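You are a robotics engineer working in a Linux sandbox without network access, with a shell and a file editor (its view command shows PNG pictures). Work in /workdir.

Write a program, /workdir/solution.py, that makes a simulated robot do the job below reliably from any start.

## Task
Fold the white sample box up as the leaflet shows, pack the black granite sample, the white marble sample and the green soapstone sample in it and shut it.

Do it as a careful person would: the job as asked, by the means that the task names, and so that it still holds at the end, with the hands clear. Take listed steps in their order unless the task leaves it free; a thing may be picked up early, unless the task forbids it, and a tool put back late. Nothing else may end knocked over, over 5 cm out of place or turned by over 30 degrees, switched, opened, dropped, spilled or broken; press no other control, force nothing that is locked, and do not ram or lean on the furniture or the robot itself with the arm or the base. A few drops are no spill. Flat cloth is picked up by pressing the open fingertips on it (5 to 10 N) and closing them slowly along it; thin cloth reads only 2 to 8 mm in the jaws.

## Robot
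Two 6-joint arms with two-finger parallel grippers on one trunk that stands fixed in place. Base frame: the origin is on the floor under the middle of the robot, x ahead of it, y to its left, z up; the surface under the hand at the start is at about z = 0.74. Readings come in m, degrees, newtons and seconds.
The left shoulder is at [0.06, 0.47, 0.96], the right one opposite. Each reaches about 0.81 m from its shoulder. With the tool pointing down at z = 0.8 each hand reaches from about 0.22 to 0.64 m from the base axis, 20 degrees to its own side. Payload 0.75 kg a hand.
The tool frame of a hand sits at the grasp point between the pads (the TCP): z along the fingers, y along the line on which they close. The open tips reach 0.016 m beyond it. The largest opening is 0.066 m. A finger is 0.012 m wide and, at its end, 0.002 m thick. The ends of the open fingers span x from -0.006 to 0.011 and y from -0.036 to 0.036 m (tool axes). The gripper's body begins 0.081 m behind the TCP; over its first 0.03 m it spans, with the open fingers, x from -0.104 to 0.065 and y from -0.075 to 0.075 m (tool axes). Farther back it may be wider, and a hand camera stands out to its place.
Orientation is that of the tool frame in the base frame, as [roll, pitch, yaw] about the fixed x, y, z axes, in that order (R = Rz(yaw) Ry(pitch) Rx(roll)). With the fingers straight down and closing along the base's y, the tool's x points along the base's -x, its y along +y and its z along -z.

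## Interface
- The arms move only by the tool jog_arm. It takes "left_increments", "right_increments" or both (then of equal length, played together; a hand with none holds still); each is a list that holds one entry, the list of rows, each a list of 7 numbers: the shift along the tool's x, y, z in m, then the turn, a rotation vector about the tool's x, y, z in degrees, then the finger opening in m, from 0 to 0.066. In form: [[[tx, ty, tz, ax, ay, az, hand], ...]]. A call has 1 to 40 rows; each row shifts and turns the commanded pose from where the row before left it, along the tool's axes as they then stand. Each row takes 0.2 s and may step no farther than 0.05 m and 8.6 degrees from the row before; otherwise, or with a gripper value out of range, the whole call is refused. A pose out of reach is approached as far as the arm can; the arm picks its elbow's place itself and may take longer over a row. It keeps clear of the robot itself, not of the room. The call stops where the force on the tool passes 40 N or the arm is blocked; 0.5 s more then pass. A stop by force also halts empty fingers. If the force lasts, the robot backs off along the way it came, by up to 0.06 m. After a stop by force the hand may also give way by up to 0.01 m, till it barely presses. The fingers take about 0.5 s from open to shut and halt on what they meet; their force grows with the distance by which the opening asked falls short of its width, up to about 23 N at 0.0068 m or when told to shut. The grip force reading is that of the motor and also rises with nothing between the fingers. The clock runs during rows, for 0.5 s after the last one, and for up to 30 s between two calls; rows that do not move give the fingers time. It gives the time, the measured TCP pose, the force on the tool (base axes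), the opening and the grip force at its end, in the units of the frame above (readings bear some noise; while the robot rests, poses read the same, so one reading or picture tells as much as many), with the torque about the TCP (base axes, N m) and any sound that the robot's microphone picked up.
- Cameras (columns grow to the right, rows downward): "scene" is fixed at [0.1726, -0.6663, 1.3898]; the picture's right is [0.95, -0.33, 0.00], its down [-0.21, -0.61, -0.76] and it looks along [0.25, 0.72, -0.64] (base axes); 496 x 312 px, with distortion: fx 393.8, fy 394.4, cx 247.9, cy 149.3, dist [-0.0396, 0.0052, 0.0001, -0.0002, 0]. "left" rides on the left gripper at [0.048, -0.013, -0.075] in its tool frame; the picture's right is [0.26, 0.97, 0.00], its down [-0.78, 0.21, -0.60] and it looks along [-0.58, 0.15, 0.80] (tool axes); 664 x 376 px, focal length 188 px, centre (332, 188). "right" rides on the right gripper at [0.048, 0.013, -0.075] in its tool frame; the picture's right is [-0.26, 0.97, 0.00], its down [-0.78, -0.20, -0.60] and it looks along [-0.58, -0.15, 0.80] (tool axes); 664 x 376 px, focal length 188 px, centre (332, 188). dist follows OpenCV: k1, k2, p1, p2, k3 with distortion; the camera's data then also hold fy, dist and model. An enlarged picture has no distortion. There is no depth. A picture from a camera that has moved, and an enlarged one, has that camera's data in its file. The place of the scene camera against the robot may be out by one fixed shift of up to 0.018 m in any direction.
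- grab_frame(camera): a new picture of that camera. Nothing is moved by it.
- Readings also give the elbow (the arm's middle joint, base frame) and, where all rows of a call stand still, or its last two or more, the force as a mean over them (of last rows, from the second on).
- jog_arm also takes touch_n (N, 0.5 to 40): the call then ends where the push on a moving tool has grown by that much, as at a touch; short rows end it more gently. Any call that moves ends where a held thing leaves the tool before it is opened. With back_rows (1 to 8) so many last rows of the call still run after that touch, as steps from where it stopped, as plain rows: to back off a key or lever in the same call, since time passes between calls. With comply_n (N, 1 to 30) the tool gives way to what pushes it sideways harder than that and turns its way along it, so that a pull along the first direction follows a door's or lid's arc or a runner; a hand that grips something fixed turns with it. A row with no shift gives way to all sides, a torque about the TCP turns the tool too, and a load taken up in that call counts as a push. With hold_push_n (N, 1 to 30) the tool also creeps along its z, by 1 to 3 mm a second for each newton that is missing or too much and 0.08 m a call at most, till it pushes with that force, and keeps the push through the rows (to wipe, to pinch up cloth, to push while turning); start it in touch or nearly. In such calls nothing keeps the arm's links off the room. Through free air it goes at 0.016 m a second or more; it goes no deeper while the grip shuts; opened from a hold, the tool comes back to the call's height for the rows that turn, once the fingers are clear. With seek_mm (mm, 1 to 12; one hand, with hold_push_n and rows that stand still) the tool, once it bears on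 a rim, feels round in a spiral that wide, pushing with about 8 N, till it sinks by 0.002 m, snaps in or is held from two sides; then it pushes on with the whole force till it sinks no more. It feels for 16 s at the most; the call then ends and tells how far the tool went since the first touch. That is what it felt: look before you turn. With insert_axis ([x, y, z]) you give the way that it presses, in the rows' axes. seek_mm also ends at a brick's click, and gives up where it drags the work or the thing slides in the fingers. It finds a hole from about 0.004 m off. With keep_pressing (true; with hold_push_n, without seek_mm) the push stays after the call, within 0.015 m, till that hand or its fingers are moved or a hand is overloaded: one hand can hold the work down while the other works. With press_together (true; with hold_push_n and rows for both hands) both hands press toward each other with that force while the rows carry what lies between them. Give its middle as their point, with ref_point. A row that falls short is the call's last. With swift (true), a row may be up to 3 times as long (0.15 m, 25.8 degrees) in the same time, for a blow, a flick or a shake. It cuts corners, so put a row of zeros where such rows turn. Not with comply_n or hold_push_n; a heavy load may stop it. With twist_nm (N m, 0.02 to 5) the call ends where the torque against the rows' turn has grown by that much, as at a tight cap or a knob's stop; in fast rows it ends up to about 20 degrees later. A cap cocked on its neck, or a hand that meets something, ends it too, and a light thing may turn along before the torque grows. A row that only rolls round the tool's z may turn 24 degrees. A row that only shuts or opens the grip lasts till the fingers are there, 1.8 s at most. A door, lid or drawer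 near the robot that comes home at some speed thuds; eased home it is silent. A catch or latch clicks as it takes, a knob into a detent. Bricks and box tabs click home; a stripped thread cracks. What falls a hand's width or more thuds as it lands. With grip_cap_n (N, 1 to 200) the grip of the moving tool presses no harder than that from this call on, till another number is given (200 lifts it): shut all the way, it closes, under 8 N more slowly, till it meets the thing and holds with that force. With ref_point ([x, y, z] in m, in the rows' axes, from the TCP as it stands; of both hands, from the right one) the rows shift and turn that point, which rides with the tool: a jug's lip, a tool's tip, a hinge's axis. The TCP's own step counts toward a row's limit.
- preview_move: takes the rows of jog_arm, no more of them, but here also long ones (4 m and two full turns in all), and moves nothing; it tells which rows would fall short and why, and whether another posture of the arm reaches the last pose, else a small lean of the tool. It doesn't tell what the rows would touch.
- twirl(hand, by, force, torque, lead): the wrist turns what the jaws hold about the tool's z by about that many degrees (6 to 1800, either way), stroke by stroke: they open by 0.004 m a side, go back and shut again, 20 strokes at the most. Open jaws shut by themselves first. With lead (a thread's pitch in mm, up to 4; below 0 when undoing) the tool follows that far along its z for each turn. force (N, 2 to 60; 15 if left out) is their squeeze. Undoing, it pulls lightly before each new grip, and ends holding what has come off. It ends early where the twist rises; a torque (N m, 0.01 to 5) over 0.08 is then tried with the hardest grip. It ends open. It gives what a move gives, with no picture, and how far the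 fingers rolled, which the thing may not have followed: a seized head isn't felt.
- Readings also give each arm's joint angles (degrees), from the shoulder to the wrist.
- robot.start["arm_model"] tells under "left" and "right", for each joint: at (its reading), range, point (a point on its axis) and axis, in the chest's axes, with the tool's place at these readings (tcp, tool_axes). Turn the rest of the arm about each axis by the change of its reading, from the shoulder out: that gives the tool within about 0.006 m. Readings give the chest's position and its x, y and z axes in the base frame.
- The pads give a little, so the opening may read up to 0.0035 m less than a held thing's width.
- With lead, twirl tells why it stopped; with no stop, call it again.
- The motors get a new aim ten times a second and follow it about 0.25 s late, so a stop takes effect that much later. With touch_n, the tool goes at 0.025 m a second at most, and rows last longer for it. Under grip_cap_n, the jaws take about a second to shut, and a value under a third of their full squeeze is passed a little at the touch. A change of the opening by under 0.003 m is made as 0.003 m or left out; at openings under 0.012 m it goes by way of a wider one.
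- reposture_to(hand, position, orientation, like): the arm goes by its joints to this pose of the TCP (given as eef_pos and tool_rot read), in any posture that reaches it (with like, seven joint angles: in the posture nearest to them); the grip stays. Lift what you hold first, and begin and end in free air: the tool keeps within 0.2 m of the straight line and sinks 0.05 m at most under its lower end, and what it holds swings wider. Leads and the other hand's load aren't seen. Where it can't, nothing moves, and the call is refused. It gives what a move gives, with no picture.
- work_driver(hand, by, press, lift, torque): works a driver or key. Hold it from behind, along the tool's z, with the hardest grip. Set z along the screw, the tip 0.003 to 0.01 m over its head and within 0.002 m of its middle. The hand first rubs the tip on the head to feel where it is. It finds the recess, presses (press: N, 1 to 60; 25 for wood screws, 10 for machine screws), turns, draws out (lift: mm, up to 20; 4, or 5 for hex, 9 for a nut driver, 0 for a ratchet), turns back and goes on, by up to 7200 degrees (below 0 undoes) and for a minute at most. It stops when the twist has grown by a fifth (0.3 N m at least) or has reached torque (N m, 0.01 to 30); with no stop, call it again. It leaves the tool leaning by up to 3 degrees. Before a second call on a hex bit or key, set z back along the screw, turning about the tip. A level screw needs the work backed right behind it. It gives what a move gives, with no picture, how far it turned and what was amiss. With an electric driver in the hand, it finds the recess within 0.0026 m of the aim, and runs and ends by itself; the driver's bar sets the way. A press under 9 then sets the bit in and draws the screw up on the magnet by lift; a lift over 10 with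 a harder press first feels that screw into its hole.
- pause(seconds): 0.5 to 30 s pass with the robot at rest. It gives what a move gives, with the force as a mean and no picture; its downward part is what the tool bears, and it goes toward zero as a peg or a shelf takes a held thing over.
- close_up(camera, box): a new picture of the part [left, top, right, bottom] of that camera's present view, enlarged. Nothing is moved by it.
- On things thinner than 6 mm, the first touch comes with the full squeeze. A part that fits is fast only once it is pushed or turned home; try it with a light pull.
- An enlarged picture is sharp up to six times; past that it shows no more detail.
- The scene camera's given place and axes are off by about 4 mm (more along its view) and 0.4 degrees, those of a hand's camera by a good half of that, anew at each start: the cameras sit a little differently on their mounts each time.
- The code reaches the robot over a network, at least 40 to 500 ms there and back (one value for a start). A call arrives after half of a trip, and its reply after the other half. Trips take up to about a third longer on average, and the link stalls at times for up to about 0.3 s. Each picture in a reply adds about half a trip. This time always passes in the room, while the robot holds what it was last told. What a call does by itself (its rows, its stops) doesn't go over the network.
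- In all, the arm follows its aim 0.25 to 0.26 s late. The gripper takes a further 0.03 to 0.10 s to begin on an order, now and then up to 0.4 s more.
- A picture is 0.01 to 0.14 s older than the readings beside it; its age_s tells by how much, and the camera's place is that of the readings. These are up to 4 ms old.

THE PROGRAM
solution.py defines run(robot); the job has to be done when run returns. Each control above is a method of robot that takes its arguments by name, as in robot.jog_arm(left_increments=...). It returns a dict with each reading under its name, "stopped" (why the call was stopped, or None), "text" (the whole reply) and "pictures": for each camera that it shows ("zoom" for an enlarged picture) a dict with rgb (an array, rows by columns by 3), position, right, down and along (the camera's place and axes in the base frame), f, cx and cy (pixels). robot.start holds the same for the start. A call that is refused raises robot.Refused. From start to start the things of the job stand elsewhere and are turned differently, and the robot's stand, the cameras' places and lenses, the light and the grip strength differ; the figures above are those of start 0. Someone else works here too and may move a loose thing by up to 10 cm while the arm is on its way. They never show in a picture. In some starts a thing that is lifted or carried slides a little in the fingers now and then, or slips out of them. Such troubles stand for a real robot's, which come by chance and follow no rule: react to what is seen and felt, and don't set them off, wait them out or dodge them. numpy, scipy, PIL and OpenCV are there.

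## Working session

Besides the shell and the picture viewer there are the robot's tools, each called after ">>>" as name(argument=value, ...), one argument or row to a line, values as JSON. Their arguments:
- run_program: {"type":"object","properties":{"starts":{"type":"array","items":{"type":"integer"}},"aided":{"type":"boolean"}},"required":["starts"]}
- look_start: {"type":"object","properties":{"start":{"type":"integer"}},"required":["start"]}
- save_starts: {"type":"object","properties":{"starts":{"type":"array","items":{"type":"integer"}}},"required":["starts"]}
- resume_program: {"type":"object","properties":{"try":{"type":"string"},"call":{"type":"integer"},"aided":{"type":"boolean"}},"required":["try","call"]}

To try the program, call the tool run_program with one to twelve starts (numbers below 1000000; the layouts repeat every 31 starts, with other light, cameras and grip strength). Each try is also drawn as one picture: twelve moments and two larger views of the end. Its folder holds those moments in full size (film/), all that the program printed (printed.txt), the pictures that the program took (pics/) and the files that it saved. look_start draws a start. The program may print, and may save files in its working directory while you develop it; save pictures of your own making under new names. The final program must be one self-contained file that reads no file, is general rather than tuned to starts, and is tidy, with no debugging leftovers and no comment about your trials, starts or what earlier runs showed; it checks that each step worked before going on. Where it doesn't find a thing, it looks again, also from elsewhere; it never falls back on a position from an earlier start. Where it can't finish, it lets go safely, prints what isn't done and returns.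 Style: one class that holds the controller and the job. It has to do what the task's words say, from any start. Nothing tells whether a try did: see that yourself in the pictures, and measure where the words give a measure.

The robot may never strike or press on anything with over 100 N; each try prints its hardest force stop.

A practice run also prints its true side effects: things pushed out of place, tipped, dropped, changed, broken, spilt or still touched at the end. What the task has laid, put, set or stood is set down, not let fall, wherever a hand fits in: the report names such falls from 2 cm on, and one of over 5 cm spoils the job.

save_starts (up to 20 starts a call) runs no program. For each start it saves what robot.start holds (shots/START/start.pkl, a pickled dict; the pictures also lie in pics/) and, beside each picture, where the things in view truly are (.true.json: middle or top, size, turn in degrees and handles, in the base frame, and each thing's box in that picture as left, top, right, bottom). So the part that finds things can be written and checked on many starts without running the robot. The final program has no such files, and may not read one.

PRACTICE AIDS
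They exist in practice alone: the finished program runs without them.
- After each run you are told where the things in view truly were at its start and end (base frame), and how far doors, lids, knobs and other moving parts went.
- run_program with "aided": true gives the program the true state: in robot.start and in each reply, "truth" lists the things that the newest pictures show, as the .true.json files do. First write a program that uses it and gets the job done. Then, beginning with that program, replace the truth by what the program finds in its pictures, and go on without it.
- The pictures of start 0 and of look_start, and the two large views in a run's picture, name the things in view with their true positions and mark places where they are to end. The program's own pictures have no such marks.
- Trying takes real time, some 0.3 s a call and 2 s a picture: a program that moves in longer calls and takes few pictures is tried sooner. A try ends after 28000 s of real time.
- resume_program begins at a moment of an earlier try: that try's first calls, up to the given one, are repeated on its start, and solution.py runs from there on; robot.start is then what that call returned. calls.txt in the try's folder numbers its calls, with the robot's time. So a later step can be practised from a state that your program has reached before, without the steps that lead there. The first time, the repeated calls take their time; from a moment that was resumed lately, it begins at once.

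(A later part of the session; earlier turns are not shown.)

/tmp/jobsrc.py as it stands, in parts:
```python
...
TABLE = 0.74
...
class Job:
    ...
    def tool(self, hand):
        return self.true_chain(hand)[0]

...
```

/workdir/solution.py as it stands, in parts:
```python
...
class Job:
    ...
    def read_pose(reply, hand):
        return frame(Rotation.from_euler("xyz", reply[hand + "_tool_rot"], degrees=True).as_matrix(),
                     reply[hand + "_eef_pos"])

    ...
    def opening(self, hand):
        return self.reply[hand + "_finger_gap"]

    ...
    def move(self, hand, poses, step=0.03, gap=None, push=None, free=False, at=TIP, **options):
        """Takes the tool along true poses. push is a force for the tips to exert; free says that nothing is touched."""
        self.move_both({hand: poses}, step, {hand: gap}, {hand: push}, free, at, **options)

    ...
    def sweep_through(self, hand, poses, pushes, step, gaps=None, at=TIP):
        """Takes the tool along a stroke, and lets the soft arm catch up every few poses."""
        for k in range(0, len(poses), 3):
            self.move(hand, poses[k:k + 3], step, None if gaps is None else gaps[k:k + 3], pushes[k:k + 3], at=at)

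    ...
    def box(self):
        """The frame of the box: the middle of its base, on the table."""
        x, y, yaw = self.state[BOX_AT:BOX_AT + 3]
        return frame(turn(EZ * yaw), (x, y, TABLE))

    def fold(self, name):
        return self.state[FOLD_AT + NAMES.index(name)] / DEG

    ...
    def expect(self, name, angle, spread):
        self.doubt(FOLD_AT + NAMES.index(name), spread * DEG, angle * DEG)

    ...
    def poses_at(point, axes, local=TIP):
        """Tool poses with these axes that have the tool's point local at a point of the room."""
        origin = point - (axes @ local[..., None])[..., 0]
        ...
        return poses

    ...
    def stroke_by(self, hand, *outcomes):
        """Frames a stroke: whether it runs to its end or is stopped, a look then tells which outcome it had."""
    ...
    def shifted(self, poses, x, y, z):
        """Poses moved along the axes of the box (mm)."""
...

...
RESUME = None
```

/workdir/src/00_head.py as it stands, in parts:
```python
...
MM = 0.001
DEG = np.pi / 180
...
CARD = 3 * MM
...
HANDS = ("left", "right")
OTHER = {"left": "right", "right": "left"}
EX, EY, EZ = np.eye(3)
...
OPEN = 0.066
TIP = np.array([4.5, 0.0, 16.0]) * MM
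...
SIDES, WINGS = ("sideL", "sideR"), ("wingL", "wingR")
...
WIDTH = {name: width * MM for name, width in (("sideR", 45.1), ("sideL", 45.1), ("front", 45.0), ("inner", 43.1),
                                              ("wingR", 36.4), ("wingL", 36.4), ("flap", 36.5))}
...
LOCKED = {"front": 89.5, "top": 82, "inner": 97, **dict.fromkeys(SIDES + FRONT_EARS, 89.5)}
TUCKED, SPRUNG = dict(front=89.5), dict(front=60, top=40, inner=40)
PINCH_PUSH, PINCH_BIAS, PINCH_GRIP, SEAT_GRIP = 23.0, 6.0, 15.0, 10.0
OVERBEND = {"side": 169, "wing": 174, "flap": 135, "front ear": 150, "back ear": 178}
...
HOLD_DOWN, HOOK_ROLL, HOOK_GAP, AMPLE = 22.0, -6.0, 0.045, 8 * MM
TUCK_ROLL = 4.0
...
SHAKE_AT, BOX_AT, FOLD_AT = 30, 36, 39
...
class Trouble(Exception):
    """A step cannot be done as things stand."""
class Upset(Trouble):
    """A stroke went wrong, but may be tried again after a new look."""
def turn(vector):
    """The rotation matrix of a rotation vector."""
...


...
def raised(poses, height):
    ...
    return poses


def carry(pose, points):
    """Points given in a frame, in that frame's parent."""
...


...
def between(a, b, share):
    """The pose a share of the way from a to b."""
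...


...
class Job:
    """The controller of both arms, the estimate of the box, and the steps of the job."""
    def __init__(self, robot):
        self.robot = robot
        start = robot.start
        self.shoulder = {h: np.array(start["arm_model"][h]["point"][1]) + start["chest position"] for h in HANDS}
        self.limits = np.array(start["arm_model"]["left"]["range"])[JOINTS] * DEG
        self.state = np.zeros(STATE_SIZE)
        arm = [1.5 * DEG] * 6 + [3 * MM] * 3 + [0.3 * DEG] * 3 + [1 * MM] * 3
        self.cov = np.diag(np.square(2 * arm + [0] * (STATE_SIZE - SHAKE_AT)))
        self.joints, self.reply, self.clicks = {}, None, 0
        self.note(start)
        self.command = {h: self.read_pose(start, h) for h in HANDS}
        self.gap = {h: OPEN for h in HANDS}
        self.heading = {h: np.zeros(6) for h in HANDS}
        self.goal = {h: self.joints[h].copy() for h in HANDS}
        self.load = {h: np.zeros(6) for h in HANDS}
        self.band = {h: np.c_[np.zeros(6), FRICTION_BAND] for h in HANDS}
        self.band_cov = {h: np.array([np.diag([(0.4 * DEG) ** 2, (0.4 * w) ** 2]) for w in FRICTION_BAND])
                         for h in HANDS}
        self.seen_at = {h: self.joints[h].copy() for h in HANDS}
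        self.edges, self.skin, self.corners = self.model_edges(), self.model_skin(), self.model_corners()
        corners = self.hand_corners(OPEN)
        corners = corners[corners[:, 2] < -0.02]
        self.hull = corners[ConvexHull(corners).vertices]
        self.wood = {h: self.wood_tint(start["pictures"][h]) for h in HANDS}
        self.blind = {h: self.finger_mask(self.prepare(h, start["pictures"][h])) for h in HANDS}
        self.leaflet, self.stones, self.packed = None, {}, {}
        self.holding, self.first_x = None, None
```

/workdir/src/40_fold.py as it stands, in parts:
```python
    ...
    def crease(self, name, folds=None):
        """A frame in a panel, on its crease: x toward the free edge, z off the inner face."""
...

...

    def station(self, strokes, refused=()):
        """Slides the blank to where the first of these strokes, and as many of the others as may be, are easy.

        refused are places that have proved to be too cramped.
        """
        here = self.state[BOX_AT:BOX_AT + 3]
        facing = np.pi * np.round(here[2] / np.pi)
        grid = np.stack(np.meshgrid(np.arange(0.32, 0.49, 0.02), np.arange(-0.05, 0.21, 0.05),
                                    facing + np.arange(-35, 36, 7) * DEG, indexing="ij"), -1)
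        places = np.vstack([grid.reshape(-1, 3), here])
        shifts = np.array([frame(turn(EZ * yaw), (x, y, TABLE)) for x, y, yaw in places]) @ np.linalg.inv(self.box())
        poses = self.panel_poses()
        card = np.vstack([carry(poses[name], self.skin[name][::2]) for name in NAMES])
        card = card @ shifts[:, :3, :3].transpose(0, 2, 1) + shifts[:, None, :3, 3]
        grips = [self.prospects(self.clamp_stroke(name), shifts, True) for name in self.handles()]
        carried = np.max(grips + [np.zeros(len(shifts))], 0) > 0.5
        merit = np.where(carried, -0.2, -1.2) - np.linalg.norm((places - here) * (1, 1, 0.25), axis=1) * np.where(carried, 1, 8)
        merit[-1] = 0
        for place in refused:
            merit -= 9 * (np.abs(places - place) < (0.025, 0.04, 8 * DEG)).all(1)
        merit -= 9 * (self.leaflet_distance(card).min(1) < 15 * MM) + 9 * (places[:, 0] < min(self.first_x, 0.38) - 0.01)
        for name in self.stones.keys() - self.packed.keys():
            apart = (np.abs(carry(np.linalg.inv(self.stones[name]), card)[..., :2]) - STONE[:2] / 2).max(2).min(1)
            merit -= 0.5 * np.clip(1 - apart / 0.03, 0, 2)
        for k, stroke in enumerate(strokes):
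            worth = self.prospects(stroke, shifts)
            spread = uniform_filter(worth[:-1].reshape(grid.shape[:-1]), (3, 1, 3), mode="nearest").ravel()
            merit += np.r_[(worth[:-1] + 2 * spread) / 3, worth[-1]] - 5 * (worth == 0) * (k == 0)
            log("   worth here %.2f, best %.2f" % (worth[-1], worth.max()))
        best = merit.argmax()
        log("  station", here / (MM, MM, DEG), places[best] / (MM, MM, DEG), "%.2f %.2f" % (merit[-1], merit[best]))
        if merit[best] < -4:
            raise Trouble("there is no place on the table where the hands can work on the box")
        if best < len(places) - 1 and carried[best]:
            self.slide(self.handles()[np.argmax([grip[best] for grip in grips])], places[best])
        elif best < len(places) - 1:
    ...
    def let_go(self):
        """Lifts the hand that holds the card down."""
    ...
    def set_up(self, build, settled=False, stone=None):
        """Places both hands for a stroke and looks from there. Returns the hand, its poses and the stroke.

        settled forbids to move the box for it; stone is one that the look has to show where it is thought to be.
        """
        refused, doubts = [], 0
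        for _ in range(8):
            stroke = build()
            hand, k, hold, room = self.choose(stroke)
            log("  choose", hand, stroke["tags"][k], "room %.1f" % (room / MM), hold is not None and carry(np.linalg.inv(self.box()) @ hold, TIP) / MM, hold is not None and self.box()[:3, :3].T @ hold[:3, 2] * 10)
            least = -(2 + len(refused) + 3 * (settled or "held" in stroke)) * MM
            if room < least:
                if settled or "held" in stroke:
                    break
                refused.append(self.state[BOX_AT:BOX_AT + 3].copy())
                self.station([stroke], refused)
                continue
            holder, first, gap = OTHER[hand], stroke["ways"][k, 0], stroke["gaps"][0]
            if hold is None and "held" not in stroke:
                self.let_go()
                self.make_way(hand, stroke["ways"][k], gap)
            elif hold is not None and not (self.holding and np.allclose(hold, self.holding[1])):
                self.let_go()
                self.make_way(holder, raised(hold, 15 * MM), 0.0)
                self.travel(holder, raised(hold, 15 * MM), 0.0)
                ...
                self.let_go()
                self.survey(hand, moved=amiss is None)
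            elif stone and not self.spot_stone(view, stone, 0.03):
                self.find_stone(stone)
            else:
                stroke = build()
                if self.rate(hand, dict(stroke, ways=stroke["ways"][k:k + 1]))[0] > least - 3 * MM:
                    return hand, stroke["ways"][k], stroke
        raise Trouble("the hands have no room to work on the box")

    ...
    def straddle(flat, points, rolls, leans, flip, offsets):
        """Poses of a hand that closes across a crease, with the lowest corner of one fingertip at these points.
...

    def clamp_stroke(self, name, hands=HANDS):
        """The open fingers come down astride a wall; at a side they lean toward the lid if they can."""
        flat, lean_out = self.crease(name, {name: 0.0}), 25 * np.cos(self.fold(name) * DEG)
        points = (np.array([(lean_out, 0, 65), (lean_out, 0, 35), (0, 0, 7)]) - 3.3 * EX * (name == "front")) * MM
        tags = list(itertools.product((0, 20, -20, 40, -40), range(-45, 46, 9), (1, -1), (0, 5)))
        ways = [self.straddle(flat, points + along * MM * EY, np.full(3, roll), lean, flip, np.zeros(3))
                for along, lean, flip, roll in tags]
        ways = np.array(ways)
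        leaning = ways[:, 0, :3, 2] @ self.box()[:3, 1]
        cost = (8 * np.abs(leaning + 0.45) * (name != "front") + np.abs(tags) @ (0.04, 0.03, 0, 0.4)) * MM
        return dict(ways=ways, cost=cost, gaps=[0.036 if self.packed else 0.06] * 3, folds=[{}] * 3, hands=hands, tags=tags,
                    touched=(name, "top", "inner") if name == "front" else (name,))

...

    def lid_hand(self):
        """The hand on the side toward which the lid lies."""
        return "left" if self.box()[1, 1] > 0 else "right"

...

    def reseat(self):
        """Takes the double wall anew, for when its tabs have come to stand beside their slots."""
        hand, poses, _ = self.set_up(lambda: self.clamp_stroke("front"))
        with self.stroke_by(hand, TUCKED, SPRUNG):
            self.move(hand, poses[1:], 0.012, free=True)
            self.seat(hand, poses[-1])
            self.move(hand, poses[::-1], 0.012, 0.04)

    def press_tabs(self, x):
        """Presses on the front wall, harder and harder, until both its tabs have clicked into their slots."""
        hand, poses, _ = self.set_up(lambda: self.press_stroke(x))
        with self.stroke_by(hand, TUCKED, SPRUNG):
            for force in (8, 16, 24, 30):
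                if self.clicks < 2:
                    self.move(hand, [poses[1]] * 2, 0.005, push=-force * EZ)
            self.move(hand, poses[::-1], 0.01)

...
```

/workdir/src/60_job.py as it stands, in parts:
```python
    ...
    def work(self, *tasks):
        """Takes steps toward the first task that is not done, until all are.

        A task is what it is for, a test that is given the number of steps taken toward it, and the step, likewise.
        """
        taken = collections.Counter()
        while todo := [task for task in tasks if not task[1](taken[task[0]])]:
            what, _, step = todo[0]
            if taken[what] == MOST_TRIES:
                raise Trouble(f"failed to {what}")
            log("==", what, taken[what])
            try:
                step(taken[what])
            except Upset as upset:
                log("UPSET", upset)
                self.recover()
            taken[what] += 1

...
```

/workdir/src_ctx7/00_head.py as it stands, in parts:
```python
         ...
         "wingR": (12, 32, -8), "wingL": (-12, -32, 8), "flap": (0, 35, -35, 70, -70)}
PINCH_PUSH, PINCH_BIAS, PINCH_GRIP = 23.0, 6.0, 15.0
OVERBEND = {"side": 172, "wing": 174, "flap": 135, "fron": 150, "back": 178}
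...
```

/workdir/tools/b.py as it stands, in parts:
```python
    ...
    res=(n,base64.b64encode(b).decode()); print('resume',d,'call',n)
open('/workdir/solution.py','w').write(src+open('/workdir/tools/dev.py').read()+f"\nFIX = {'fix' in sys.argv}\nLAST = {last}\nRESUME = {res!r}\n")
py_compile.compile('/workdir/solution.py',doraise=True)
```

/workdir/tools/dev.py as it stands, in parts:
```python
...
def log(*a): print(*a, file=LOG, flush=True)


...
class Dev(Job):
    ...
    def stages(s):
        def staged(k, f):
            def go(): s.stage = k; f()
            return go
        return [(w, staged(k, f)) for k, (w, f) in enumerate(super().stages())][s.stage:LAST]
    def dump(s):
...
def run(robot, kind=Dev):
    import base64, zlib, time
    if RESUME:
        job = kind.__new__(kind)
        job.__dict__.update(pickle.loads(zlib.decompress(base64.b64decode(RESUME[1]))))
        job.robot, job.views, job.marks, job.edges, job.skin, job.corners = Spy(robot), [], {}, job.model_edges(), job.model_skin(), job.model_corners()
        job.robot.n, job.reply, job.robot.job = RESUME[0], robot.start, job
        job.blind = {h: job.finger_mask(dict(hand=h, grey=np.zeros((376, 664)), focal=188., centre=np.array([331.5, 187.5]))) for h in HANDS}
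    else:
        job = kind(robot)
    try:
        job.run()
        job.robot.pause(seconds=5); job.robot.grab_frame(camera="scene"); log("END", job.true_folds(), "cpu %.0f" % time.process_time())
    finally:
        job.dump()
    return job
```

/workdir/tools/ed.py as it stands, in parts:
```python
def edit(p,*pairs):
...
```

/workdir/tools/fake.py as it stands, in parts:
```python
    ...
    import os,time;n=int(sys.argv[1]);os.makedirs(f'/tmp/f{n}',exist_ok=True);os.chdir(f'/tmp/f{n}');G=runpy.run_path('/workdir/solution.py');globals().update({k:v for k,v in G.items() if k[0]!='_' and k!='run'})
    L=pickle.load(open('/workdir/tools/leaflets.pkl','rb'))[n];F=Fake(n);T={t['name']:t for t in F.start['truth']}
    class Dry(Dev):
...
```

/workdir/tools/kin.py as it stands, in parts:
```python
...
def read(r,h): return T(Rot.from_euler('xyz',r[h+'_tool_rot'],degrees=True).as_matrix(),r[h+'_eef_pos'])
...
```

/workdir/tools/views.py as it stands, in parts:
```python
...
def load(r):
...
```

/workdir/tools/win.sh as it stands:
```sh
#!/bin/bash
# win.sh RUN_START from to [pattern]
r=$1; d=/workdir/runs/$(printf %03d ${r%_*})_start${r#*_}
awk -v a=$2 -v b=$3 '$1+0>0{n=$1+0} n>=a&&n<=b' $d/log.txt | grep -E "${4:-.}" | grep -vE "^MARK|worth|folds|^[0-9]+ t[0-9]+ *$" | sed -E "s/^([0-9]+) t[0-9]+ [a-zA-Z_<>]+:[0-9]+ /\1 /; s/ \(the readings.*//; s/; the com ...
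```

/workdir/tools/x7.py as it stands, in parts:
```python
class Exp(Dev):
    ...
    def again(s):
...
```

```bash
cd /workdir && cat > /tmp/e1.py <<'EOF'
import sys; sys.path.insert(0,'/workdir/tools')
from ed import edit
edit('src/00_head.py',
 ('dict(front=60, top=40, inner=40)','dict(front=50, top=52, inner=52)'),
 ('PINCH_PUSH, PINCH_BIAS, PINCH_GRIP, SEAT_GRIP = 23.0, 6.0, 15.0, 10.0','PINCH_PUSH, PINCH_BIAS, PINCH_GRIP = 23.0, 6.0, 15.0'),
 ('        self.holding, self.first_x = None, None\n','        self.holding, self.first_x, self.cramped = None, None, []\n'))
edit('src/40_fold.py',
 ('''    def station(self, strokes, refused=()):
        """Slides the blank to where the first of these strokes, and as many of the others as may be, are easy.

        refused are places that have proved to be too cramped.
        """
''','''    def station(self, strokes, needed=1):
        """Slides the box to where so many of the first of these strokes, and most of the others, are easy."""
'''),
 ('for place in refused:','for place in self.cramped:'),
 ('- 5 * (worth == 0) * (k == 0)','- 5 * (worth == 0) * (k < needed)'),
 ('        refused, doubts = [], 0\n','        doubts = 0\n'),
 ('''            least = -(2 + len(refused) + 3 * (settled or "held" in stroke)) * MM
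            if room < least:
                if settled or "held" in stroke:
                    break
                refused.append(self.state[BOX_AT:BOX_AT + 3].copy())
                self.station([stroke], refused)
''','''            least = -(2 + min(len(self.cramped), 3) + 3 * settled) * MM
            if room < least:
                self.cramped.append(self.state[BOX_AT:BOX_AT + 3].copy())
                if settled or "held" in stroke:
                    break
                self.station([stroke])
'''),
 ('raise Trouble("the hands have no room to work on the box")','raise Upset("the hands have no room to work on the box")'),
 (('    def clamp_stroke(self','    def lid_hand(self'), '''    def clamp_stroke(self, name, hand=None):
        """The open fingers come down astride a wall; a given hand keeps toward the lid, out of the other's way."""
        flat, lean_out = self.crease(name, {name: 0.0}), 25 * np.cos(self.fold(name) * DEG)
        points = (np.array([(lean_out, 0, 65), (lean_out, 0, 35), (0, 0, 7)]) - 3.3 * EX * (name == "front")) * MM
        tags = np.array(list(itertools.product((0, 20, -20, 40, -40), range(-45, 46, 9), (1, -1), (0, 5))))
        ways = np.array([self.straddle(flat, points + along * MM * EY, np.full(3, roll), lean, flip, np.zeros(3))
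                         for along, lean, flip, roll in tags])
        local = np.linalg.inv(self.box()) @ ways[:, -1]
        cost = (8 * np.abs(local[:, 1, 2] + 0.45) * (name != "front") + np.abs(tags) @ (0.04, 0.03, 0, 0.4)) * MM
        keep = (hand is None) | (local[:, 1, 2] < -0.25) & (local[:, 1, 3] > -5 * MM)
        return dict(ways=ways[keep], cost=cost[keep], gaps=[0.036 if self.packed else 0.06] * 3, folds=[{}] * 3, tags=tags[keep],
                    hands=[hand] if hand else HANDS, touched=(name, "top", "inner") if name == "front" else (name,))

    def clamp(self, name, hand=None):
        """Squeezes a side upright and holds the box down by it."""
        hand, poses, _ = self.set_up(lambda: self.clamp_stroke(name, hand))
        self.move(hand, poses[1:], 0.012, free=True)
        self.move(hand, [poses[-1]] * 6, gap=np.linspace(0.05, 0, 6))
        hold = raised(poses[-1], -4 * MM)
        self.move(hand, [hold] * 2, push=np.outer([0.5, 1], -HOLD_DOWN * EZ))
        self.holding = hand, hold

    def tuck_stroke(self, hand):
        """One finger of an open hand rolls the inner wall over and down, while the other comes down behind the front wall.

        If the inner wall has been bent over before, the other finger leads and pushes the front wall upright.
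        """
        flat, (front, top, inner) = self.crease("front", dict(front=0.0)), map(self.fold, ("front", "top", "inner"))
        keys = [(front, top, inner, 27, 2), (90, top, inner, 27, 5), (91, max(top, 30), max(inner, 28), 28, 9),
                (91, 58, 30, 30, 9), (90, 82, 38, 33, 8), (89, 96, 52, 38, 6)]
        schedule = [dict(zip(("front", "top", "inner"), key)) for key in keys]
        panels = [np.linalg.inv(flat) @ self.crease("inner", folds) for folds in schedule]
        tips = [carry(panel, (key[3] * MM, 0, -CARD / 2)) for panel, key in zip(panels, keys)]
        pushes = [key[4] * flat[:3, :3] @ panel[:3, 2] for panel, key in zip(panels, keys)]
        rolls, gaps = np.array([-20] * 6 + [-15, -6, TUCK_ROLL]), np.array([44] * 5 + [48, 48, 40, 36]) * MM
        run_up = max(carry(panels[0], (WIDTH["inner"], 0, 0))[0] - tips[0][0], 0) + 10 * MM
        if top + inner > 50:
            rolls[:5], gaps, run_up = (-35, -35, -35, -32, -25), np.array([46, 46, 46, 44, 40, 36, 35, 28, 29]) * MM, 0.04
            for k, angle in enumerate(np.linspace(front, 91, 3)):
                schedule[k]["front"], roll = angle, rolls[k + 2] * DEG
                wall = np.linalg.inv(flat) @ self.crease("front", schedule[k])
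                tips[k] = carry(wall, (36 * MM, 0, -CARD / 2)) - (gaps[k + 2] + 2 * MM) * turn(EY * -roll)[:, 0]
                pushes[k] = (2 + 2 * k) * flat[:3, :3] @ wall[:3, 2]
            pushes[3:] = [0.5 * push - 4 * flat[:3, 0] for push in pushes[3:]]
        start = tips[0] + run_up * EX
        tips = np.array([start + 0.035 * EZ, start, *tips, (-25 * MM, 0, 4 * MM)])
        held = carry(np.linalg.inv(flat), self.holding[1][:3, 3])[1] if self.holding else 0
        ways, cost, tags = [], [], []
        for along, lean, flip in itertools.product((0, 20, -20), range(-36, 37, 9), (1, -1)):
            axes = flat[:3, :3] @ Rotation.from_rotvec(np.outer(-rolls * DEG, EY)).as_matrix()
            axes = axes @ turn(EX * lean * DEG) @ np.c_[flip * EY, flip * EX, -EZ]
            corner = TIP + EX * 4.5 * MM * np.clip(-axes[0, 2, 0] * 8, -1, 1) - np.outer(flip * (gaps / 2 + 2 * MM), EY)
            ways.append(self.poses_at(carry(flat, tips + along * MM * EY), axes, corner))
            cost.append(0.1 * abs(lean) * MM + 0.05 * abs(along * MM - 0.35 * held))
            tags.append((along, lean, flip))
        return dict(ways=np.array(ways), cost=np.array(cost), gaps=gaps, pushes=pushes + [2 * flat[:3, 0] - 4 * EZ], tags=tags,
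                    folds=schedule[:1] * 2 + schedule + schedule[-1:], touched=("front", "top", "inner"),
                    hands=[hand], held=len(gaps))

    def tuck(self):
        """Rolls the inner wall over the front ears and squeezes it against the front wall."""
        holder = self.lid_hand()
        near, far = sorted(SIDES, key=lambda name: self.crease(name)[0, 3])
        self.station([self.tuck_stroke(OTHER[holder]), self.clamp_stroke(near, holder), self.clamp_stroke(far)], 2)
        self.clamp(far)
        self.let_go()
        self.expect(far, 82, 3)
        self.clamp(near, holder)
        self.expect(near, 90, 2)
        hand, poses, stroke = self.set_up(lambda: self.tuck_stroke(OTHER[holder]))
        self.move(hand, poses[1], 0.012, stroke["gaps"][1], free=True)
        with self.stroke_by(hand, SPRUNG) as outcomes:
            self.sweep_through(hand, poses[2:], stroke["pushes"], 0.007, stroke["gaps"][2:])
            if self.squeeze(hand, raised(poses[-1], 2 * MM)):
                outcomes.insert(0, TUCKED)
            self.let_go()

    def squeeze(self, hand, astride):
        """Squeezes the double wall shut and draws its inner layer down, so that the tabs find their slots.

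        Tells whether the wall is shut. The inner finger then backs away low down, so as not to lift the tabs again.
        """
        def nudge(pose, gap, up):
            with contextlib.suppress(Upset):
                self.move(hand, [pose] * 2, 0.003, gap, up * EZ)

        def shut():
            return 6 * MM < self.opening(hand) < 11 * MM

        middle = self.shifted(astride, 0, -67.5 - carry(np.linalg.inv(self.box()) @ astride, TIP)[1] / MM, 0)
        for share, gap, up in zip((0.25, 0.5, 0.75, 1), (0.028, 0.02, 0.012, 0), (0, 2, 2, 2)):
            nudge(between(astride, middle, share), gap, up)
        for up in (2, 7, 0, 7, 0, 9, 0, 9, 0):
            if self.opening(hand) > 9.5 * MM:
                nudge(middle, 0, up)
        low, done = raised(middle, -3 * MM), shut()
        if done:
            for name, angle in dict(LOCKED, top=75, inner=103).items():
                self.expect(name, angle, 2)
            for force in (8, 15, 22, 27):
                if self.clicks < 2 and self.force(hand)[2] < 24:
                    nudge(low, 0, -force)
        nudge(low, 0, -4)
        self.move(hand, [self.shifted(low, 0, y, 1) for y in (4, 12, 20)], 0.01, gap=[0.02, 0.045, OPEN])
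        self.move(hand, self.shifted(low, 0, 20, 90), 0.015)
        return done

'''),
 (('    def reseat(self','    def press_tabs(self'), '''    def reseat(self):
        """Takes the double wall anew, for when its tabs have come to stand beside their slots."""
        hand, poses, _ = self.set_up(lambda: self.clamp_stroke("front"))
        with self.stroke_by(hand, TUCKED, SPRUNG):
            self.move(hand, [poses[1], raised(poses[2], 2 * MM)], 0.012, free=True)
            self.squeeze(hand, raised(poses[2], 2 * MM))

'''))
edit('src/60_job.py',
 ('''            log("==", what, taken[what])
''','''            log("==", what, taken[what])
            self.cramped = self.cramped if taken[what] else []
'''))
edit('tools/dev.py',
 ('''        job.__dict__.update(pickle.loads(zlib.decompress(base64.b64decode(RESUME[1]))))
''','''        saved = [(n, pickle.loads(zlib.decompress(base64.b64decode(b)))) for n, b in RESUME]
        n, d = min(saved, key=lambda e: sum(np.abs(Job.read_pose(robot.start, h) - e[1]["command"][h]).sum() for h in HANDS))
        job.cramped = []; job.__dict__.update(d)
'''),('RESUME[0], robot.start, job','n, robot.start, job'))
open('tools/b.py','w').write('''"""b.py [fix] [last=N] [RUN_START:mark ...]: builds solution.py with logging, optionally resuming at marks."""
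import sys,glob,pickle,base64,py_compile
src="".join(open(f).read() for f in sorted(glob.glob('/workdir/src/*.py')))
res=[]; last=([int(x[5:]) for x in sys.argv if x.startswith('last=')]+[9])[0]
for a in [x for x in sys.argv[1:] if ':' in x]:
    a,m=a.split(':'); r,_,st=a.partition('_'); d=glob.glob(f'/workdir/runs/{int(r):03d}_start{st or "*"}')[0]
    n,b=pickle.load(open(d+'/log.pkl','rb'))['marks'][m]
    res.append((n,base64.b64encode(b).decode())); print('resume',d,'call',n)
open('/workdir/solution.py','w').write(src+open('/workdir/tools/dev.py').read()+f"\\nFIX = {'fix' in sys.argv}\\nLAST = {last}\\nRESUME = {res!r}\\n")
py_compile.compile('/workdir/solution.py',doraise=True)
''')
EOF
python3 /tmp/e1.py && python3 tools/b.py fix && cat tools/fake.py | head -120; cat tools/ed.py
```

```text
"""A kinematic stand-in for dry runs: finds crashes and reach errors without the simulator."""
import sys,pickle,json,runpy,numpy as np
from scipy.spatial.transform import Rotation as R
class Fake:
    Refused=RuntimeError;packing=False;gripcard=False;wall=False
    def __init__(s,n):
        s.start=pickle.load(open(f'/workdir/shots/{n}/start.pkl','rb'));T={}
        for c in ['scene','left','right']:
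            for t in json.load(open(f'/workdir/shots/{n}/pics/000_{c}.true.json'))['things']: T[t['name']]=t
        s.start['truth']=list(T.values());s.r=dict(s.start);s.r['text']=''
    def jog_arm(s,**k):
        s.r=dict(s.r)
        for h in ('left','right'):
            if h+'_increments' in k:
                p=np.array(s.r[h+'_eef_pos']);q=R.from_euler('xyz',s.r[h+'_tool_rot'],degrees=True)
                for w in k[h+'_increments'][0]:
                    p=p+q.apply(w[:3]);q=q*R.from_rotvec(w[3:6],degrees=True);st=w[6]==.03 and s.packing;s.r[h+'_finger_gap']=.0497 if st else max(w[6],.003*(s.gripcard),.0085*s.wall);s.r[h+'_grip_force']=10*(st or s.gripcard and w[6]<.06);s.r[h+'_wrist_force']=[0,0,25]
                s.r[h+'_eef_pos']=list(p);s.r[h+'_tool_rot']=list(q.as_euler('xyz',degrees=True));n=len(k[h+'_increments'][0])
        s.r['t']+=.7+.2*n
        return s.r
    def pause(s,**k): return s.r
    def grab_frame(s,camera):
        p=dict(s.start['pictures'][camera]);p['rgb']=p['rgb']*0+128
        return dict(text='',pictures={camera:p},stopped=None)
    def close_up(s,camera,box): return dict(text='',pictures={'zoom':s.grab_frame(camera)['pictures'][camera]},stopped=None)
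if __name__=='__main__':
    import os,time;n=int(sys.argv[1]);os.makedirs(f'/tmp/f{n}',exist_ok=True);os.chdir(f'/tmp/f{n}');G=runpy.run_path('/workdir/solution.py');globals().update({k:v for k,v in G.items() if k[0]!='_' and k!='run'})
    L=pickle.load(open('/workdir/tools/leaflets.pkl','rb'))[n];F=Fake(n);T={t['name']:t for t in F.start['truth']}
    class Dry(Dev):
        def errors(s): return np.zeros(3),{}
        def take(s,h): s.robot.n+=1; s.views.append({}); return dict(hand=h)
        def confirm(s,*a,**k): s.take_contents_along(); return []
        def search_box(s,v,outcomes=({},),places=None):
            b=T['white sample box']
            return (s.state[BOX_AT:BOX_AT+3].copy() if s.leaflet is not None else np.r_[b['centre'][:2],b['yaw']%360*DEG]),outcomes[0]
        def search_leaflet(s,v): return L
        def search_stone(s,v,name,*a):
            t=T.get(STONES[name]) or dict(centre=(.45,-.35 if name=='green' else .45,.749),yaw=0)
            return s.stones.get(name,frame(turn(EZ*(t['yaw']+90)*DEG),t['centre']))
        def pack(s,n): F.packing=True; super().pack(n); F.packing=False
        def pinch(s,n): F.gripcard=True; super().pinch(n); F.gripcard=False
        def tuck(s): F.wall=True; super().tuck(); F.wall=False
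        def press_tabs(s,x): super().press_tabs(x); s.clicks=2
        def dump(s): pickle.dump(s.marks,open('marks.pkl','wb'))
    if len(sys.argv)>2:
        import zlib;job=Dry(F);job.__dict__.update(pickle.loads(zlib.decompress(pickle.load(open('marks.pkl','rb'))[sys.argv[2]][1])));job.robot.job=job;G['Dev'].__init__.__globals__['log']=print;exec(open(sys.argv[3]).read());sys.exit()
    t=time.time();G['run'](F,Dry);o=open('log.txt').read().split('\n')
    rooms=[float(l.split('room ')[1].split()[0]) for l in o if 'choose' in l]
    print(n,'cpu %.0f'%(time.time()-t),'t %.0f'%F.r['t'],'moves',sum(l.startswith('  station') and l.split(']')[0].split('[')[1].split()!=l.split(']')[1].split('[')[1].split() for l in o),'drags',sum('drag:' in l for l in o),'tight',[r for r in rooms if r<2])
def edit(p,*pairs):
    p='/workdir/'+p; s=open(p).read()
    for a,b in pairs:
        if isinstance(a,tuple):
            i=s.index(a[0]); j=s.index(a[1],i) if a[1] else len(s); s=s[:i]+b+s[j:]
        else:
            assert a in s,(p,a); s=s.replace(a,b)
    open(p,'w').write(s)
```

```bash
cd /workdir && sed -i 's/def tuck(s): F.wall=True; super().tuck(); F.wall=False/def tuck(s): F.wall=s.fold("top")>30 or n%2==1; super().tuck(); F.wall=False/' tools/fake.py && (python3 tools/fake.py 2 > /tmp/d2.txt 2>&1 & python3 tools/fake.py 4 > /tmp/d4.txt 2>&1; wait; tail -n 5 /tmp/d2.txt /tmp/d4.txt); awk '/== tuck/,/== click/' /tmp/f4/log.txt | grep -E "choose|station|==|folds"
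```

```text
==> /tmp/d2.txt <==
The box is folded, packed and shut.
2 cpu 159 t 951 moves 5 drags 0 tight [0.5, -4.6, -0.5]

==> /tmp/d4.txt <==
The box is folded, packed and shut.
4 cpu 163 t 898 moves 5 drags 0 tight [-10.2, 0.6, -8.4, -2.6, 1.9]
== tuck the inner wall down 0
  station [400. 150. 180.] [400. 150. 180.] 2.68 2.68
  choose left [-20  18  -1   5] room 3.3 False False
  choose right [  0 -27   1   0] room 10.7 False False
  choose left (20, 9, 1) room 8.0 False False
   folds {'front': 50, 'top': 52, 'inner': 52, 'sideR': 90, 'front earR': 80, 'back earR': 92, 'sideL': 82, 'front earL': 80, 'back earL': 92}
== tuck the inner wall down 1
  station [400. 150. 180.] [400. 150. 180.] 2.68 2.68
  choose left [-20  18  -1   5] room 3.3 False False
  choose right [  0 -27   1   0] room 16.5 False False
  choose left (20, 9, 1) room 8.2 False False
   folds {'front': 90, 'top': 75, 'inner': 103, 'sideR': 90, 'front earR': 90, 'back earR': 92, 'sideL': 90, 'front earL': 90, 'back earL': 92}
== click the tabs home 0
```

```bash
cd /workdir && sed -i 's/    if RESUME:$/    if RESUME and robot.start["t"] > 1:/' tools/dev.py && sed -i 's/\[s.stage:LAST\]/[s.stage:LAST if s.robot.start["t"] > 1 or not RESUME else 9]/' tools/dev.py && python3 tools/b.py fix last=4 49_9:235 49_4:191
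```

```text
resume /workdir/runs/049_start9 call 235
resume /workdir/runs/049_start4 call 191
```

>>> resume_program(
  try="049_start9",
  call=235,
  aided=true,
)

```text
start 9: the program ran to its end; ended at 721 s after 48 calls; force stops 1, the hardest at 40 N; side effects: none; picture: runs/050_start9/film.png
truly, at the start (base frame, m): white sample box middle [0.417, 0.181, 0.741], turned 170.0 degrees; black granite sample middle [0.429, 0.393, 0.749], turned 86.0 degrees; white sample box inside top [0.417, 0.179, 0.743], turned 170.0 degrees; white marble sample middle [0.576, 0.423, 0.749], turned 166.0 degrees; green soapstone sample middle [0.381, -0.205, 0.749], turned 68.0 degrees; white sample box right lid wing middle [0.263, 0.019, 0.741], turned to 0.0 degrees (shut 90.0, open 0.0); white sample box right back ear middle [0.269, 0.111, 0.741], turned to 0.0 degrees (shut 90.0, open 0.0); white sample box lid middle [0.386, 0.0, 0.741], turned to -0.0 degrees (shut 90.0, open 0.0); white sample box back wall middle [0.401, 0.088, 0.741], turned to -0.0 degrees (shut 90.0, open 0.0); white sample box lid flap middle [0.372, -0.083, 0.741], turned to 0.0 degrees (shut 90.0, open 0.0); white sample box right side middle [0.285, 0.204, 0.741], turned to 0.0 degrees (shut 90.0, open 0.0); white sample box inner wall middle [0.441, 0.324, 0.741], turned to 0.0 degrees (shut 90.0, open 0.0); white sample box wall top middle [0.437, 0.3, 0.741], turned to -0.0 degrees (shut 90.0, open 0.0); white sample box front wall middle [0.433, 0.274, 0.741], turned to -0.0 degrees (shut 90.0, open 0.0); white sample box left lid wing middle [0.508, -0.023, 0.741], turned to 0.0 degrees (shut 90.0, open 0.0); white sample box right front ear middle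 [0.301, 0.299, 0.741], turned to -0.0 degrees (shut 90.0, open 0.0)
truly, at the end (base frame, m): white sample box middle [0.422, 0.146, 0.741], turned -174.0 degrees; black granite sample middle [0.429, 0.393, 0.749], turned 86.0 degrees; white sample box inside top [0.422, 0.144, 0.743], turned -174.0 degrees; white marble sample middle [0.576, 0.423, 0.749], turned 166.0 degrees; green soapstone sample middle [0.381, -0.205, 0.749], turned 68.0 degrees; white sample box wall top middle [0.414, 0.214, 0.787], turned to 81.6 degrees (shut 90.0, open 0.0); white sample box right front ear middle [0.331, 0.205, 0.765], turned to 89.6 degrees (shut 90.0, open 0.0); white sample box front wall middle [0.414, 0.217, 0.764], turned to 89.4 degrees (shut 90.0, open 0.0); white sample box inner wall middle [0.415, 0.21, 0.765], turned to 97.4 degrees (shut 90.0, open 0.0); white sample box right side middle [0.31, 0.134, 0.764], turned to 88.8 degrees (shut 90.0, open 0.0); white sample box lid flap middle [0.451, -0.12, 0.742], turned to 0.0 degrees (shut 90.0, open 0.0); white sample box right back ear middle [0.343, 0.069, 0.764], turned to 90.6 degrees (shut 90.0, open 0.0); white sample box left side middle [0.533, 0.158, 0.764], turned to 88.8 degrees (shut 90.0, open 0.0); white sample box right lid wing middle [0.319, -0.053, 0.742], turned to 1.0 degrees (shut 90.0, open 0.0); white sample box left back ear middle [0.515, 0.087, 0.764], turned to 89.7 degrees (shut 90.0, open 0.0); white sample box back wall middle [0.432, 0.052, 0.741], turned to 0.0 degrees (shut 90.0, open 0.0)
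truly, parts that move: white sample box right lid wing turns from 90 (shut) to 0 (open) degrees: 0 at the start, 0 to 1 on the way, 1 at the end; white sample box right back ear turns from 90 (shut) to 0 (open) degrees: 0 at the start, -47.4 to 172 on the way, 90.6 at the end; white sample box lid turns from 90 (shut) to 0 (open) degrees: -0 at the start, -0.2 to 0.2 on the way, 0 at the end; white sample box back wall turns from 90 (shut) to 0 (open) degrees: -0 at the start, -0.4 to 1 on the way, 0 at the end; white sample box lid flap turns from 90 (shut) to 0 (open) degrees: 0 at the start, 0 to 0 on the way, 0 at the end; white sample box right side turns from 90 (shut) to 0 (open) degrees: 0 at the start, 0 to 151.2 on the way, 88.8 at the end; white sample box inner wall turns from 90 (shut) to 0 (open) degrees: 0 at the start, 0 to 110.3 on the way, 97.4 at the end; white sample box wall top turns from 90 (shut) to 0 (open) degrees: -0 at the start, -0 to 97.8 on the way, 81.6 at the end
The box is folded, packed and shut.
```

>>> resume_program(
  try="049_start4",
  call=191,
  aided=true,
)

```text
start 4: the program ran to its end; ended at 640 s after 50 calls; force stops 1, the hardest at 40 N; side effects: none; picture: runs/051_start4/film.png
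truly, at the start (base frame, m): white sample box middle [0.307, 0.164, 0.741], turned 171.0 degrees; black granite sample middle [0.288, 0.415, 0.749], turned 166.0 degrees; white sample box inside top [0.307, 0.163, 0.743], turned 171.0 degrees; white marble sample middle [0.405, 0.419, 0.749], turned -119.0 degrees; green soapstone sample middle [0.328, -0.227, 0.749], turned 1.0 degrees; white sample box back wall middle [0.293, 0.071, 0.741], turned to -0.0 degrees (shut 90.0, open 0.0); white sample box lid middle [0.28, -0.017, 0.741], turned to -0.0 degrees (shut 90.0, open 0.0); white sample box left back ear middle [0.426, 0.052, 0.741], turned to 0.0 degrees (shut 90.0, open 0.0); white sample box left lid wing middle [0.402, -0.038, 0.741], turned to 0.0 degrees (shut 90.0, open 0.0); white sample box lid flap middle [0.267, -0.101, 0.741], turned to 0.0 degrees (shut 90.0, open 0.0); white sample box left side middle [0.44, 0.144, 0.741], turned to 0.0 degrees (shut 90.0, open 0.0); white sample box front wall middle [0.321, 0.258, 0.741], turned to -0.0 degrees (shut 90.0, open 0.0); white sample box wall top middle [0.325, 0.283, 0.741], turned to -0.0 degrees (shut 90.0, open 0.0); white sample box inner wall middle [0.329, 0.308, 0.741], turned to 0.0 degrees (shut 90.0, open 0.0); white sample box left front ear middle [0.454, 0.24, 0.741], turned to -0.0 degrees (shut 90.0, open 0.0); leaflet middle [0.637, 0.223, 0.873], turned -82.0 degrees
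truly, at the end (base frame, m): white sample box middle [0.402, 0.148, 0.742], turned 179.0 degrees; black granite sample middle [0.288, 0.415, 0.749], turned 166.0 degrees; white sample box inside top [0.402, 0.146, 0.743], turned 179.0 degrees; white marble sample middle [0.405, 0.419, 0.749], turned -119.0 degrees; green soapstone sample middle [0.355, -0.305, 0.749], turned 6.0 degrees; white sample box wall top middle [0.404, 0.217, 0.787], turned to 79.2 degrees (shut 90.0, open 0.0); white sample box right front ear middle [0.321, 0.219, 0.764], turned to 89.6 degrees (shut 90.0, open 0.0); white sample box inner wall middle [0.404, 0.213, 0.766], turned to 99.7 degrees (shut 90.0, open 0.0); white sample box right side middle [0.291, 0.151, 0.764], turned to 89.3 degrees (shut 90.0, open 0.0); white sample box lid flap middle [0.396, -0.12, 0.742], turned to 0.0 degrees (shut 90.0, open 0.0); white sample box right back ear middle [0.314, 0.083, 0.764], turned to 91.3 degrees (shut 90.0, open 0.0); white sample box left side middle [0.514, 0.145, 0.764], turned to 88.8 degrees (shut 90.0, open 0.0); leaflet middle [0.637, 0.223, 0.873], turned -82.0 degrees; white sample box left back ear middle [0.487, 0.078, 0.764], turned to 90.0 degrees (shut 90.0, open 0.0); white sample box back wall middle [0.4, 0.054, 0.742], turned to -0.0 degrees (shut 90.0, open 0.0); white sample box right lid wing middle [0.274, -0.035, 0.742], turned to 0.2 degrees (shut 90.0, open 0.0)
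truly, parts that move: white sample box back wall turns from 90 (shut) to 0 (open) degrees: -0 at the start, -0.1 to 0.3 on the way, -0 at the end; white sample box lid turns from 90 (shut) to 0 (open) degrees: -0 at the start, -0.3 to 0.1 on the way, 0 at the end; white sample box left back ear turns from 90 (shut) to 0 (open) degrees: 0 at the start, -32.4 to 172 on the way, 90 at the end; white sample box left lid wing turns from 90 (shut) to 0 (open) degrees: 0 at the start, 0 to 0.4 on the way, 0.4 at the end; white sample box lid flap turns from 90 (shut) to 0 (open) degrees: 0 at the start, 0 to 0 on the way, 0 at the end; white sample box left side turns from 90 (shut) to 0 (open) degrees: 0 at the start, 0 to 148.8 on the way, 88.8 at the end; white sample box front wall turns from 90 (shut) to 0 (open) degrees: -0 at the start, -0.1 to 91.4 on the way, 89.5 at the end; white sample box wall top turns from 90 (shut) to 0 (open) degrees: -0 at the start, -0 to 97.5 on the way, 79.2 at the end
The box is folded, packed and shut.
```

```bash
cd /workdir; bash tools/win.sh 50_9 250 290 "tuck|squeeze|nudge|press|found|amiss|FIX|==" | cut -c1-150; echo; bash tools/win.sh 51_4 208 245 "tuck|squeeze|nudge|press|found|amiss|FIX|==" | cut -c1-150
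```

```text
251 set_up left 
252 tuck L tip -20,-117,45 miss 0,0,4 F -0,1,3 g45.6 
253 tuck L tip -20,-53,46 miss 0,1,0 F 7,-10,2 g40.5 front=87.5 top=45.8 inner=51.6 feR=89.4 sideL=82.8 feL=111.7 box 421,147,186 
254 tuck L tip -20,-56,14 miss -0,3,1 F 4,-5,4 g27.9 top=69.7 inner=81.4 sideL=87.3 feL=89.4 box 421,146,186 
255 tuck L tip -20,-65,3 miss -0,-2,-3 F 7,-5,5 g27.9 front=88.7 top=76.2 inner=91.9 sideL=88.2 
256 nudge L tip -20,-65,5 miss -0,-1,-4 F -8,9,-6 g27.9 inner=91.1 box 421,146,186 tilt1 
257 nudge L tip -20,-64,7 miss 0,1,-2 F -3,7,-6 g20.4 inner=93.0 sideR=90.8 box 421,147,187 tilt2 
258 nudge L tip -19,-65,7 miss 1,1,-2 F -7,9,1 g13.5 top=70.5 inner=103.6 box 421,148,187 tilt2 
259 nudge L tip -20,-67,7 miss 0,1,-2 F -2,4,-0 g8.7 front=90.3 inner=110.3 box 421,147,187 tilt2 
260 nudge L tip -20,-67,3 miss 0,1,-2 F 2,-0,8 g8.7 sideR=89.9 box 421,147,187 
261 nudge L tip -20,-67,3 miss 0,1,-3 F -2,3,14 g8.7 inner=109.0 
262 nudge L tip -19,-67,3 miss 1,1,-3 F -2,5,21 g8.7 top=74.4 inner=106.0 
263 nudge L tip -19,-67,2 miss 1,1,-3 F -1,3,25 g8.7 top=77.4 inner=103.1 
264 nudge L tip -19,-67,2 miss 1,1,-3 F -1,3,5 g8.7 
265 squeeze L tip -22,-50,5 miss -2,-2,-1 F 4,-5,2 g63.6 inner=101.4 box 421,146,186 
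266 squeeze L tip -21,-50,92 miss -1,-3,-3 F 0,-2,-5 g63.6 
267 let_go R tip 113,-4,11 miss 1,2,2 F 8,12,1 g1.8 box 421,146,186 tilt1 
269 let_go R tip 115,-1,54 miss 3,5,-13 F 1,1,-5 g49.5 
 found [422.3 144. 186.2] {front: 90}
 amiss []
== click the tabs home 0
275 set_up left 
276 press_tabs L tip 3,-69,48 miss 3,-2,0 F 1,1,14 g0.0 top=81.6 inner=97.4 sideR=88.8 feR=90.3 feL=90.3 box 422,146,186 !! heard: click, click
277 press_tabs L tip -0,-68,78 miss -0,-1,-0 F 1,1,-5 g0.0 front=89.4 
 found [422.1 144. 186.7] {}
 amiss []

209 set_up left 
210 tuck L tip -23,-161,58 miss -3,1,5 F -1,0,4 g43.8 box 402,148,179 
211 tuck L tip -18,-66,58 miss 2,1,-1 F 7,-9,8 g43.3 front=91.4 top=32.2 inner=26.2 feR=107.2 sideL=78.0 feL=96.4 box 401,148,179 
212 tuck L tip -22,-70,13 miss -2,-4,1 F 8,-2,7 g41.4 front=89.1 top=97.5 inner=56.7 sideR=89.9 feR=89.6 sideL=90.1 feL=90.4 box 402,148,179 
213 tuck L tip -22,-66,9 miss -2,1,2 F 7,-2,6 g36.0 inner=58.8 feL=89.5 
214 nudge L tip -20,-63,11 miss 0,4,2 F -9,9,-3 g28.8 top=96.5 inner=57.6 box 401,150,180 
215 nudge L tip -20,-64,11 miss 0,3,2 F 2,1,1 g23.7 inner=62.4 
216 nudge L tip -20,-65,11 miss 0,3,2 F 1,1,0 g22.5 top=92.6 inner=67.4 
217 nudge L tip -20,-65,11 miss -0,2,2 F 1,2,2 g20.9 top=87.1 inner=75.8 
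218 nudge L tip -20,-66,11 miss 0,1,2 F 1,1,1 g19.6 top=83.6 inner=81.1 sideL=89.1 
219 nudge L tip -20,-67,11 miss 0,0,2 F -2,2,1 g16.2 top=75.4 inner=94.2 
220 nudge L tip -20,-68,11 miss -0,-0,2 F -0,2,6 g14.8 top=73.1 inner=98.4 sideL=88.2 box 401,149,180 
221 nudge L tip -20,-68,11 miss 0,-0,2 F -1,3,0 g14.7 
222 nudge L tip -20,-68,11 miss -0,-1,2 F -2,3,7 g14.0 top=71.8 inner=101.0 
223 nudge L tip -21,-67,11 miss -1,0,3 F 4,-1,-1 g13.9 box 402,149,180 
224 nudge L tip -21,-67,11 miss -1,0,2 F 10,-7,3 g13.7 box 402,149,179 
225 nudge L tip -21,-69,11 miss -1,-1,2 F 2,-0,-2 g9.0 front=90.4 top=70.1 inner=110.0 box 402,148,179 
226 nudge L tip -21,-68,11 miss -1,-1,5 F 3,-1,15 g8.7 top=76.3 inner=104.0 
227 nudge L tip -21,-68,10 miss -1,-1,4 F -1,1,21 g8.7 
228 nudge L tip -22,-69,10 miss -2,-1,4 F -0,2,28 g8.7 top=79.6 inner=100.9 !! heard: click, click
229 nudge L tip -22,-69,9 miss -2,-1,4 F 5,-5,14 g8.7 
230 squeeze L tip -22,-48,9 miss -2,-1,2 F 7,-7,2 g63.7 front=89.5 inner=99.7 box 402,147,179 
231 squeeze L tip -21,-49,93 miss -1,-2,-3 F 0,0,-6 g63.7 
232 let_go R tip 110,-3,7 miss -1,2,-2 F 2,6,-3 g2.7 box 402,148,179 tilt1 
234 let_go R tip 111,-4,58 miss 1,2,-9 F -0,1,-5 g50.3 
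 found [398.9 147.2 179. ] {}
 amiss []
```

```bash
cd /workdir && cat > /tmp/e2.py <<'EOF'
import sys; sys.path.insert(0,'/workdir/tools')
from ed import edit
edit('src/40_fold.py',
 ('if self.squeeze(hand, raised(poses[-1], 2 * MM)):','if self.squeeze(hand, poses[-1]):'),
 ('''            self.move(hand, [poses[1], raised(poses[2], 2 * MM)], 0.012, free=True)
            self.squeeze(hand, raised(poses[2], 2 * MM))
''','''            self.move(hand, poses[1:], 0.012, free=True)
            self.squeeze(hand, poses[2])
'''),
 (('        def nudge(pose, gap, up):','        low, done = '), '''        def nudge(pose, gap, up, out=0):
            with contextlib.suppress(Upset):
                self.move(hand, [pose] * 2, 0.003, gap, self.box()[:3, :3] @ (0, -out, up))

        _, y, z = carry(np.linalg.inv(self.box()) @ astride, TIP) / MM
        middle = self.shifted(astride, 0, -67.5 - y, 7.5 - z)
        nudge(between(astride, middle, 0.3), 0.028, 0)
        middle = raised(middle, np.clip(TABLE + 7.5 * MM - carry(self.tool(hand), TIP)[2], -3 * MM, 1 * MM))
        for share, gap in ((0.6, 0.02), (0.85, 0.012), (1, 0)):
            nudge(between(astride, middle, share), gap, 2)
        for up, out in [(2, 0), (7, 0)] + 4 * [(0, 6), (9, 0), (0, -4)]:
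            if self.opening(hand) > 9.5 * MM:
                nudge(middle, 0, up, out)
'''),
 ('low, done = raised(middle, -3 * MM), shut()','low, done = raised(middle, -2 * MM), 6 * MM < self.opening(hand) < 11 * MM'))
EOF
python3 /tmp/e2.py && python3 tools/b.py fix && (python3 tools/fake.py 3 > /tmp/d2.txt 2>&1 & python3 tools/fake.py 12 > /tmp/d4.txt 2>&1; wait; tail -qn 2 /tmp/d2.txt /tmp/d4.txt)
```

```text
The box is folded, packed and shut.
3 cpu 114 t 931 moves 6 drags 4 tight [-2.2, 0.5, -4.6, 1.5]
The box is folded, packed and shut.
12 cpu 106 t 905 moves 4 drags 0 tight [1.1, 1.1]
```

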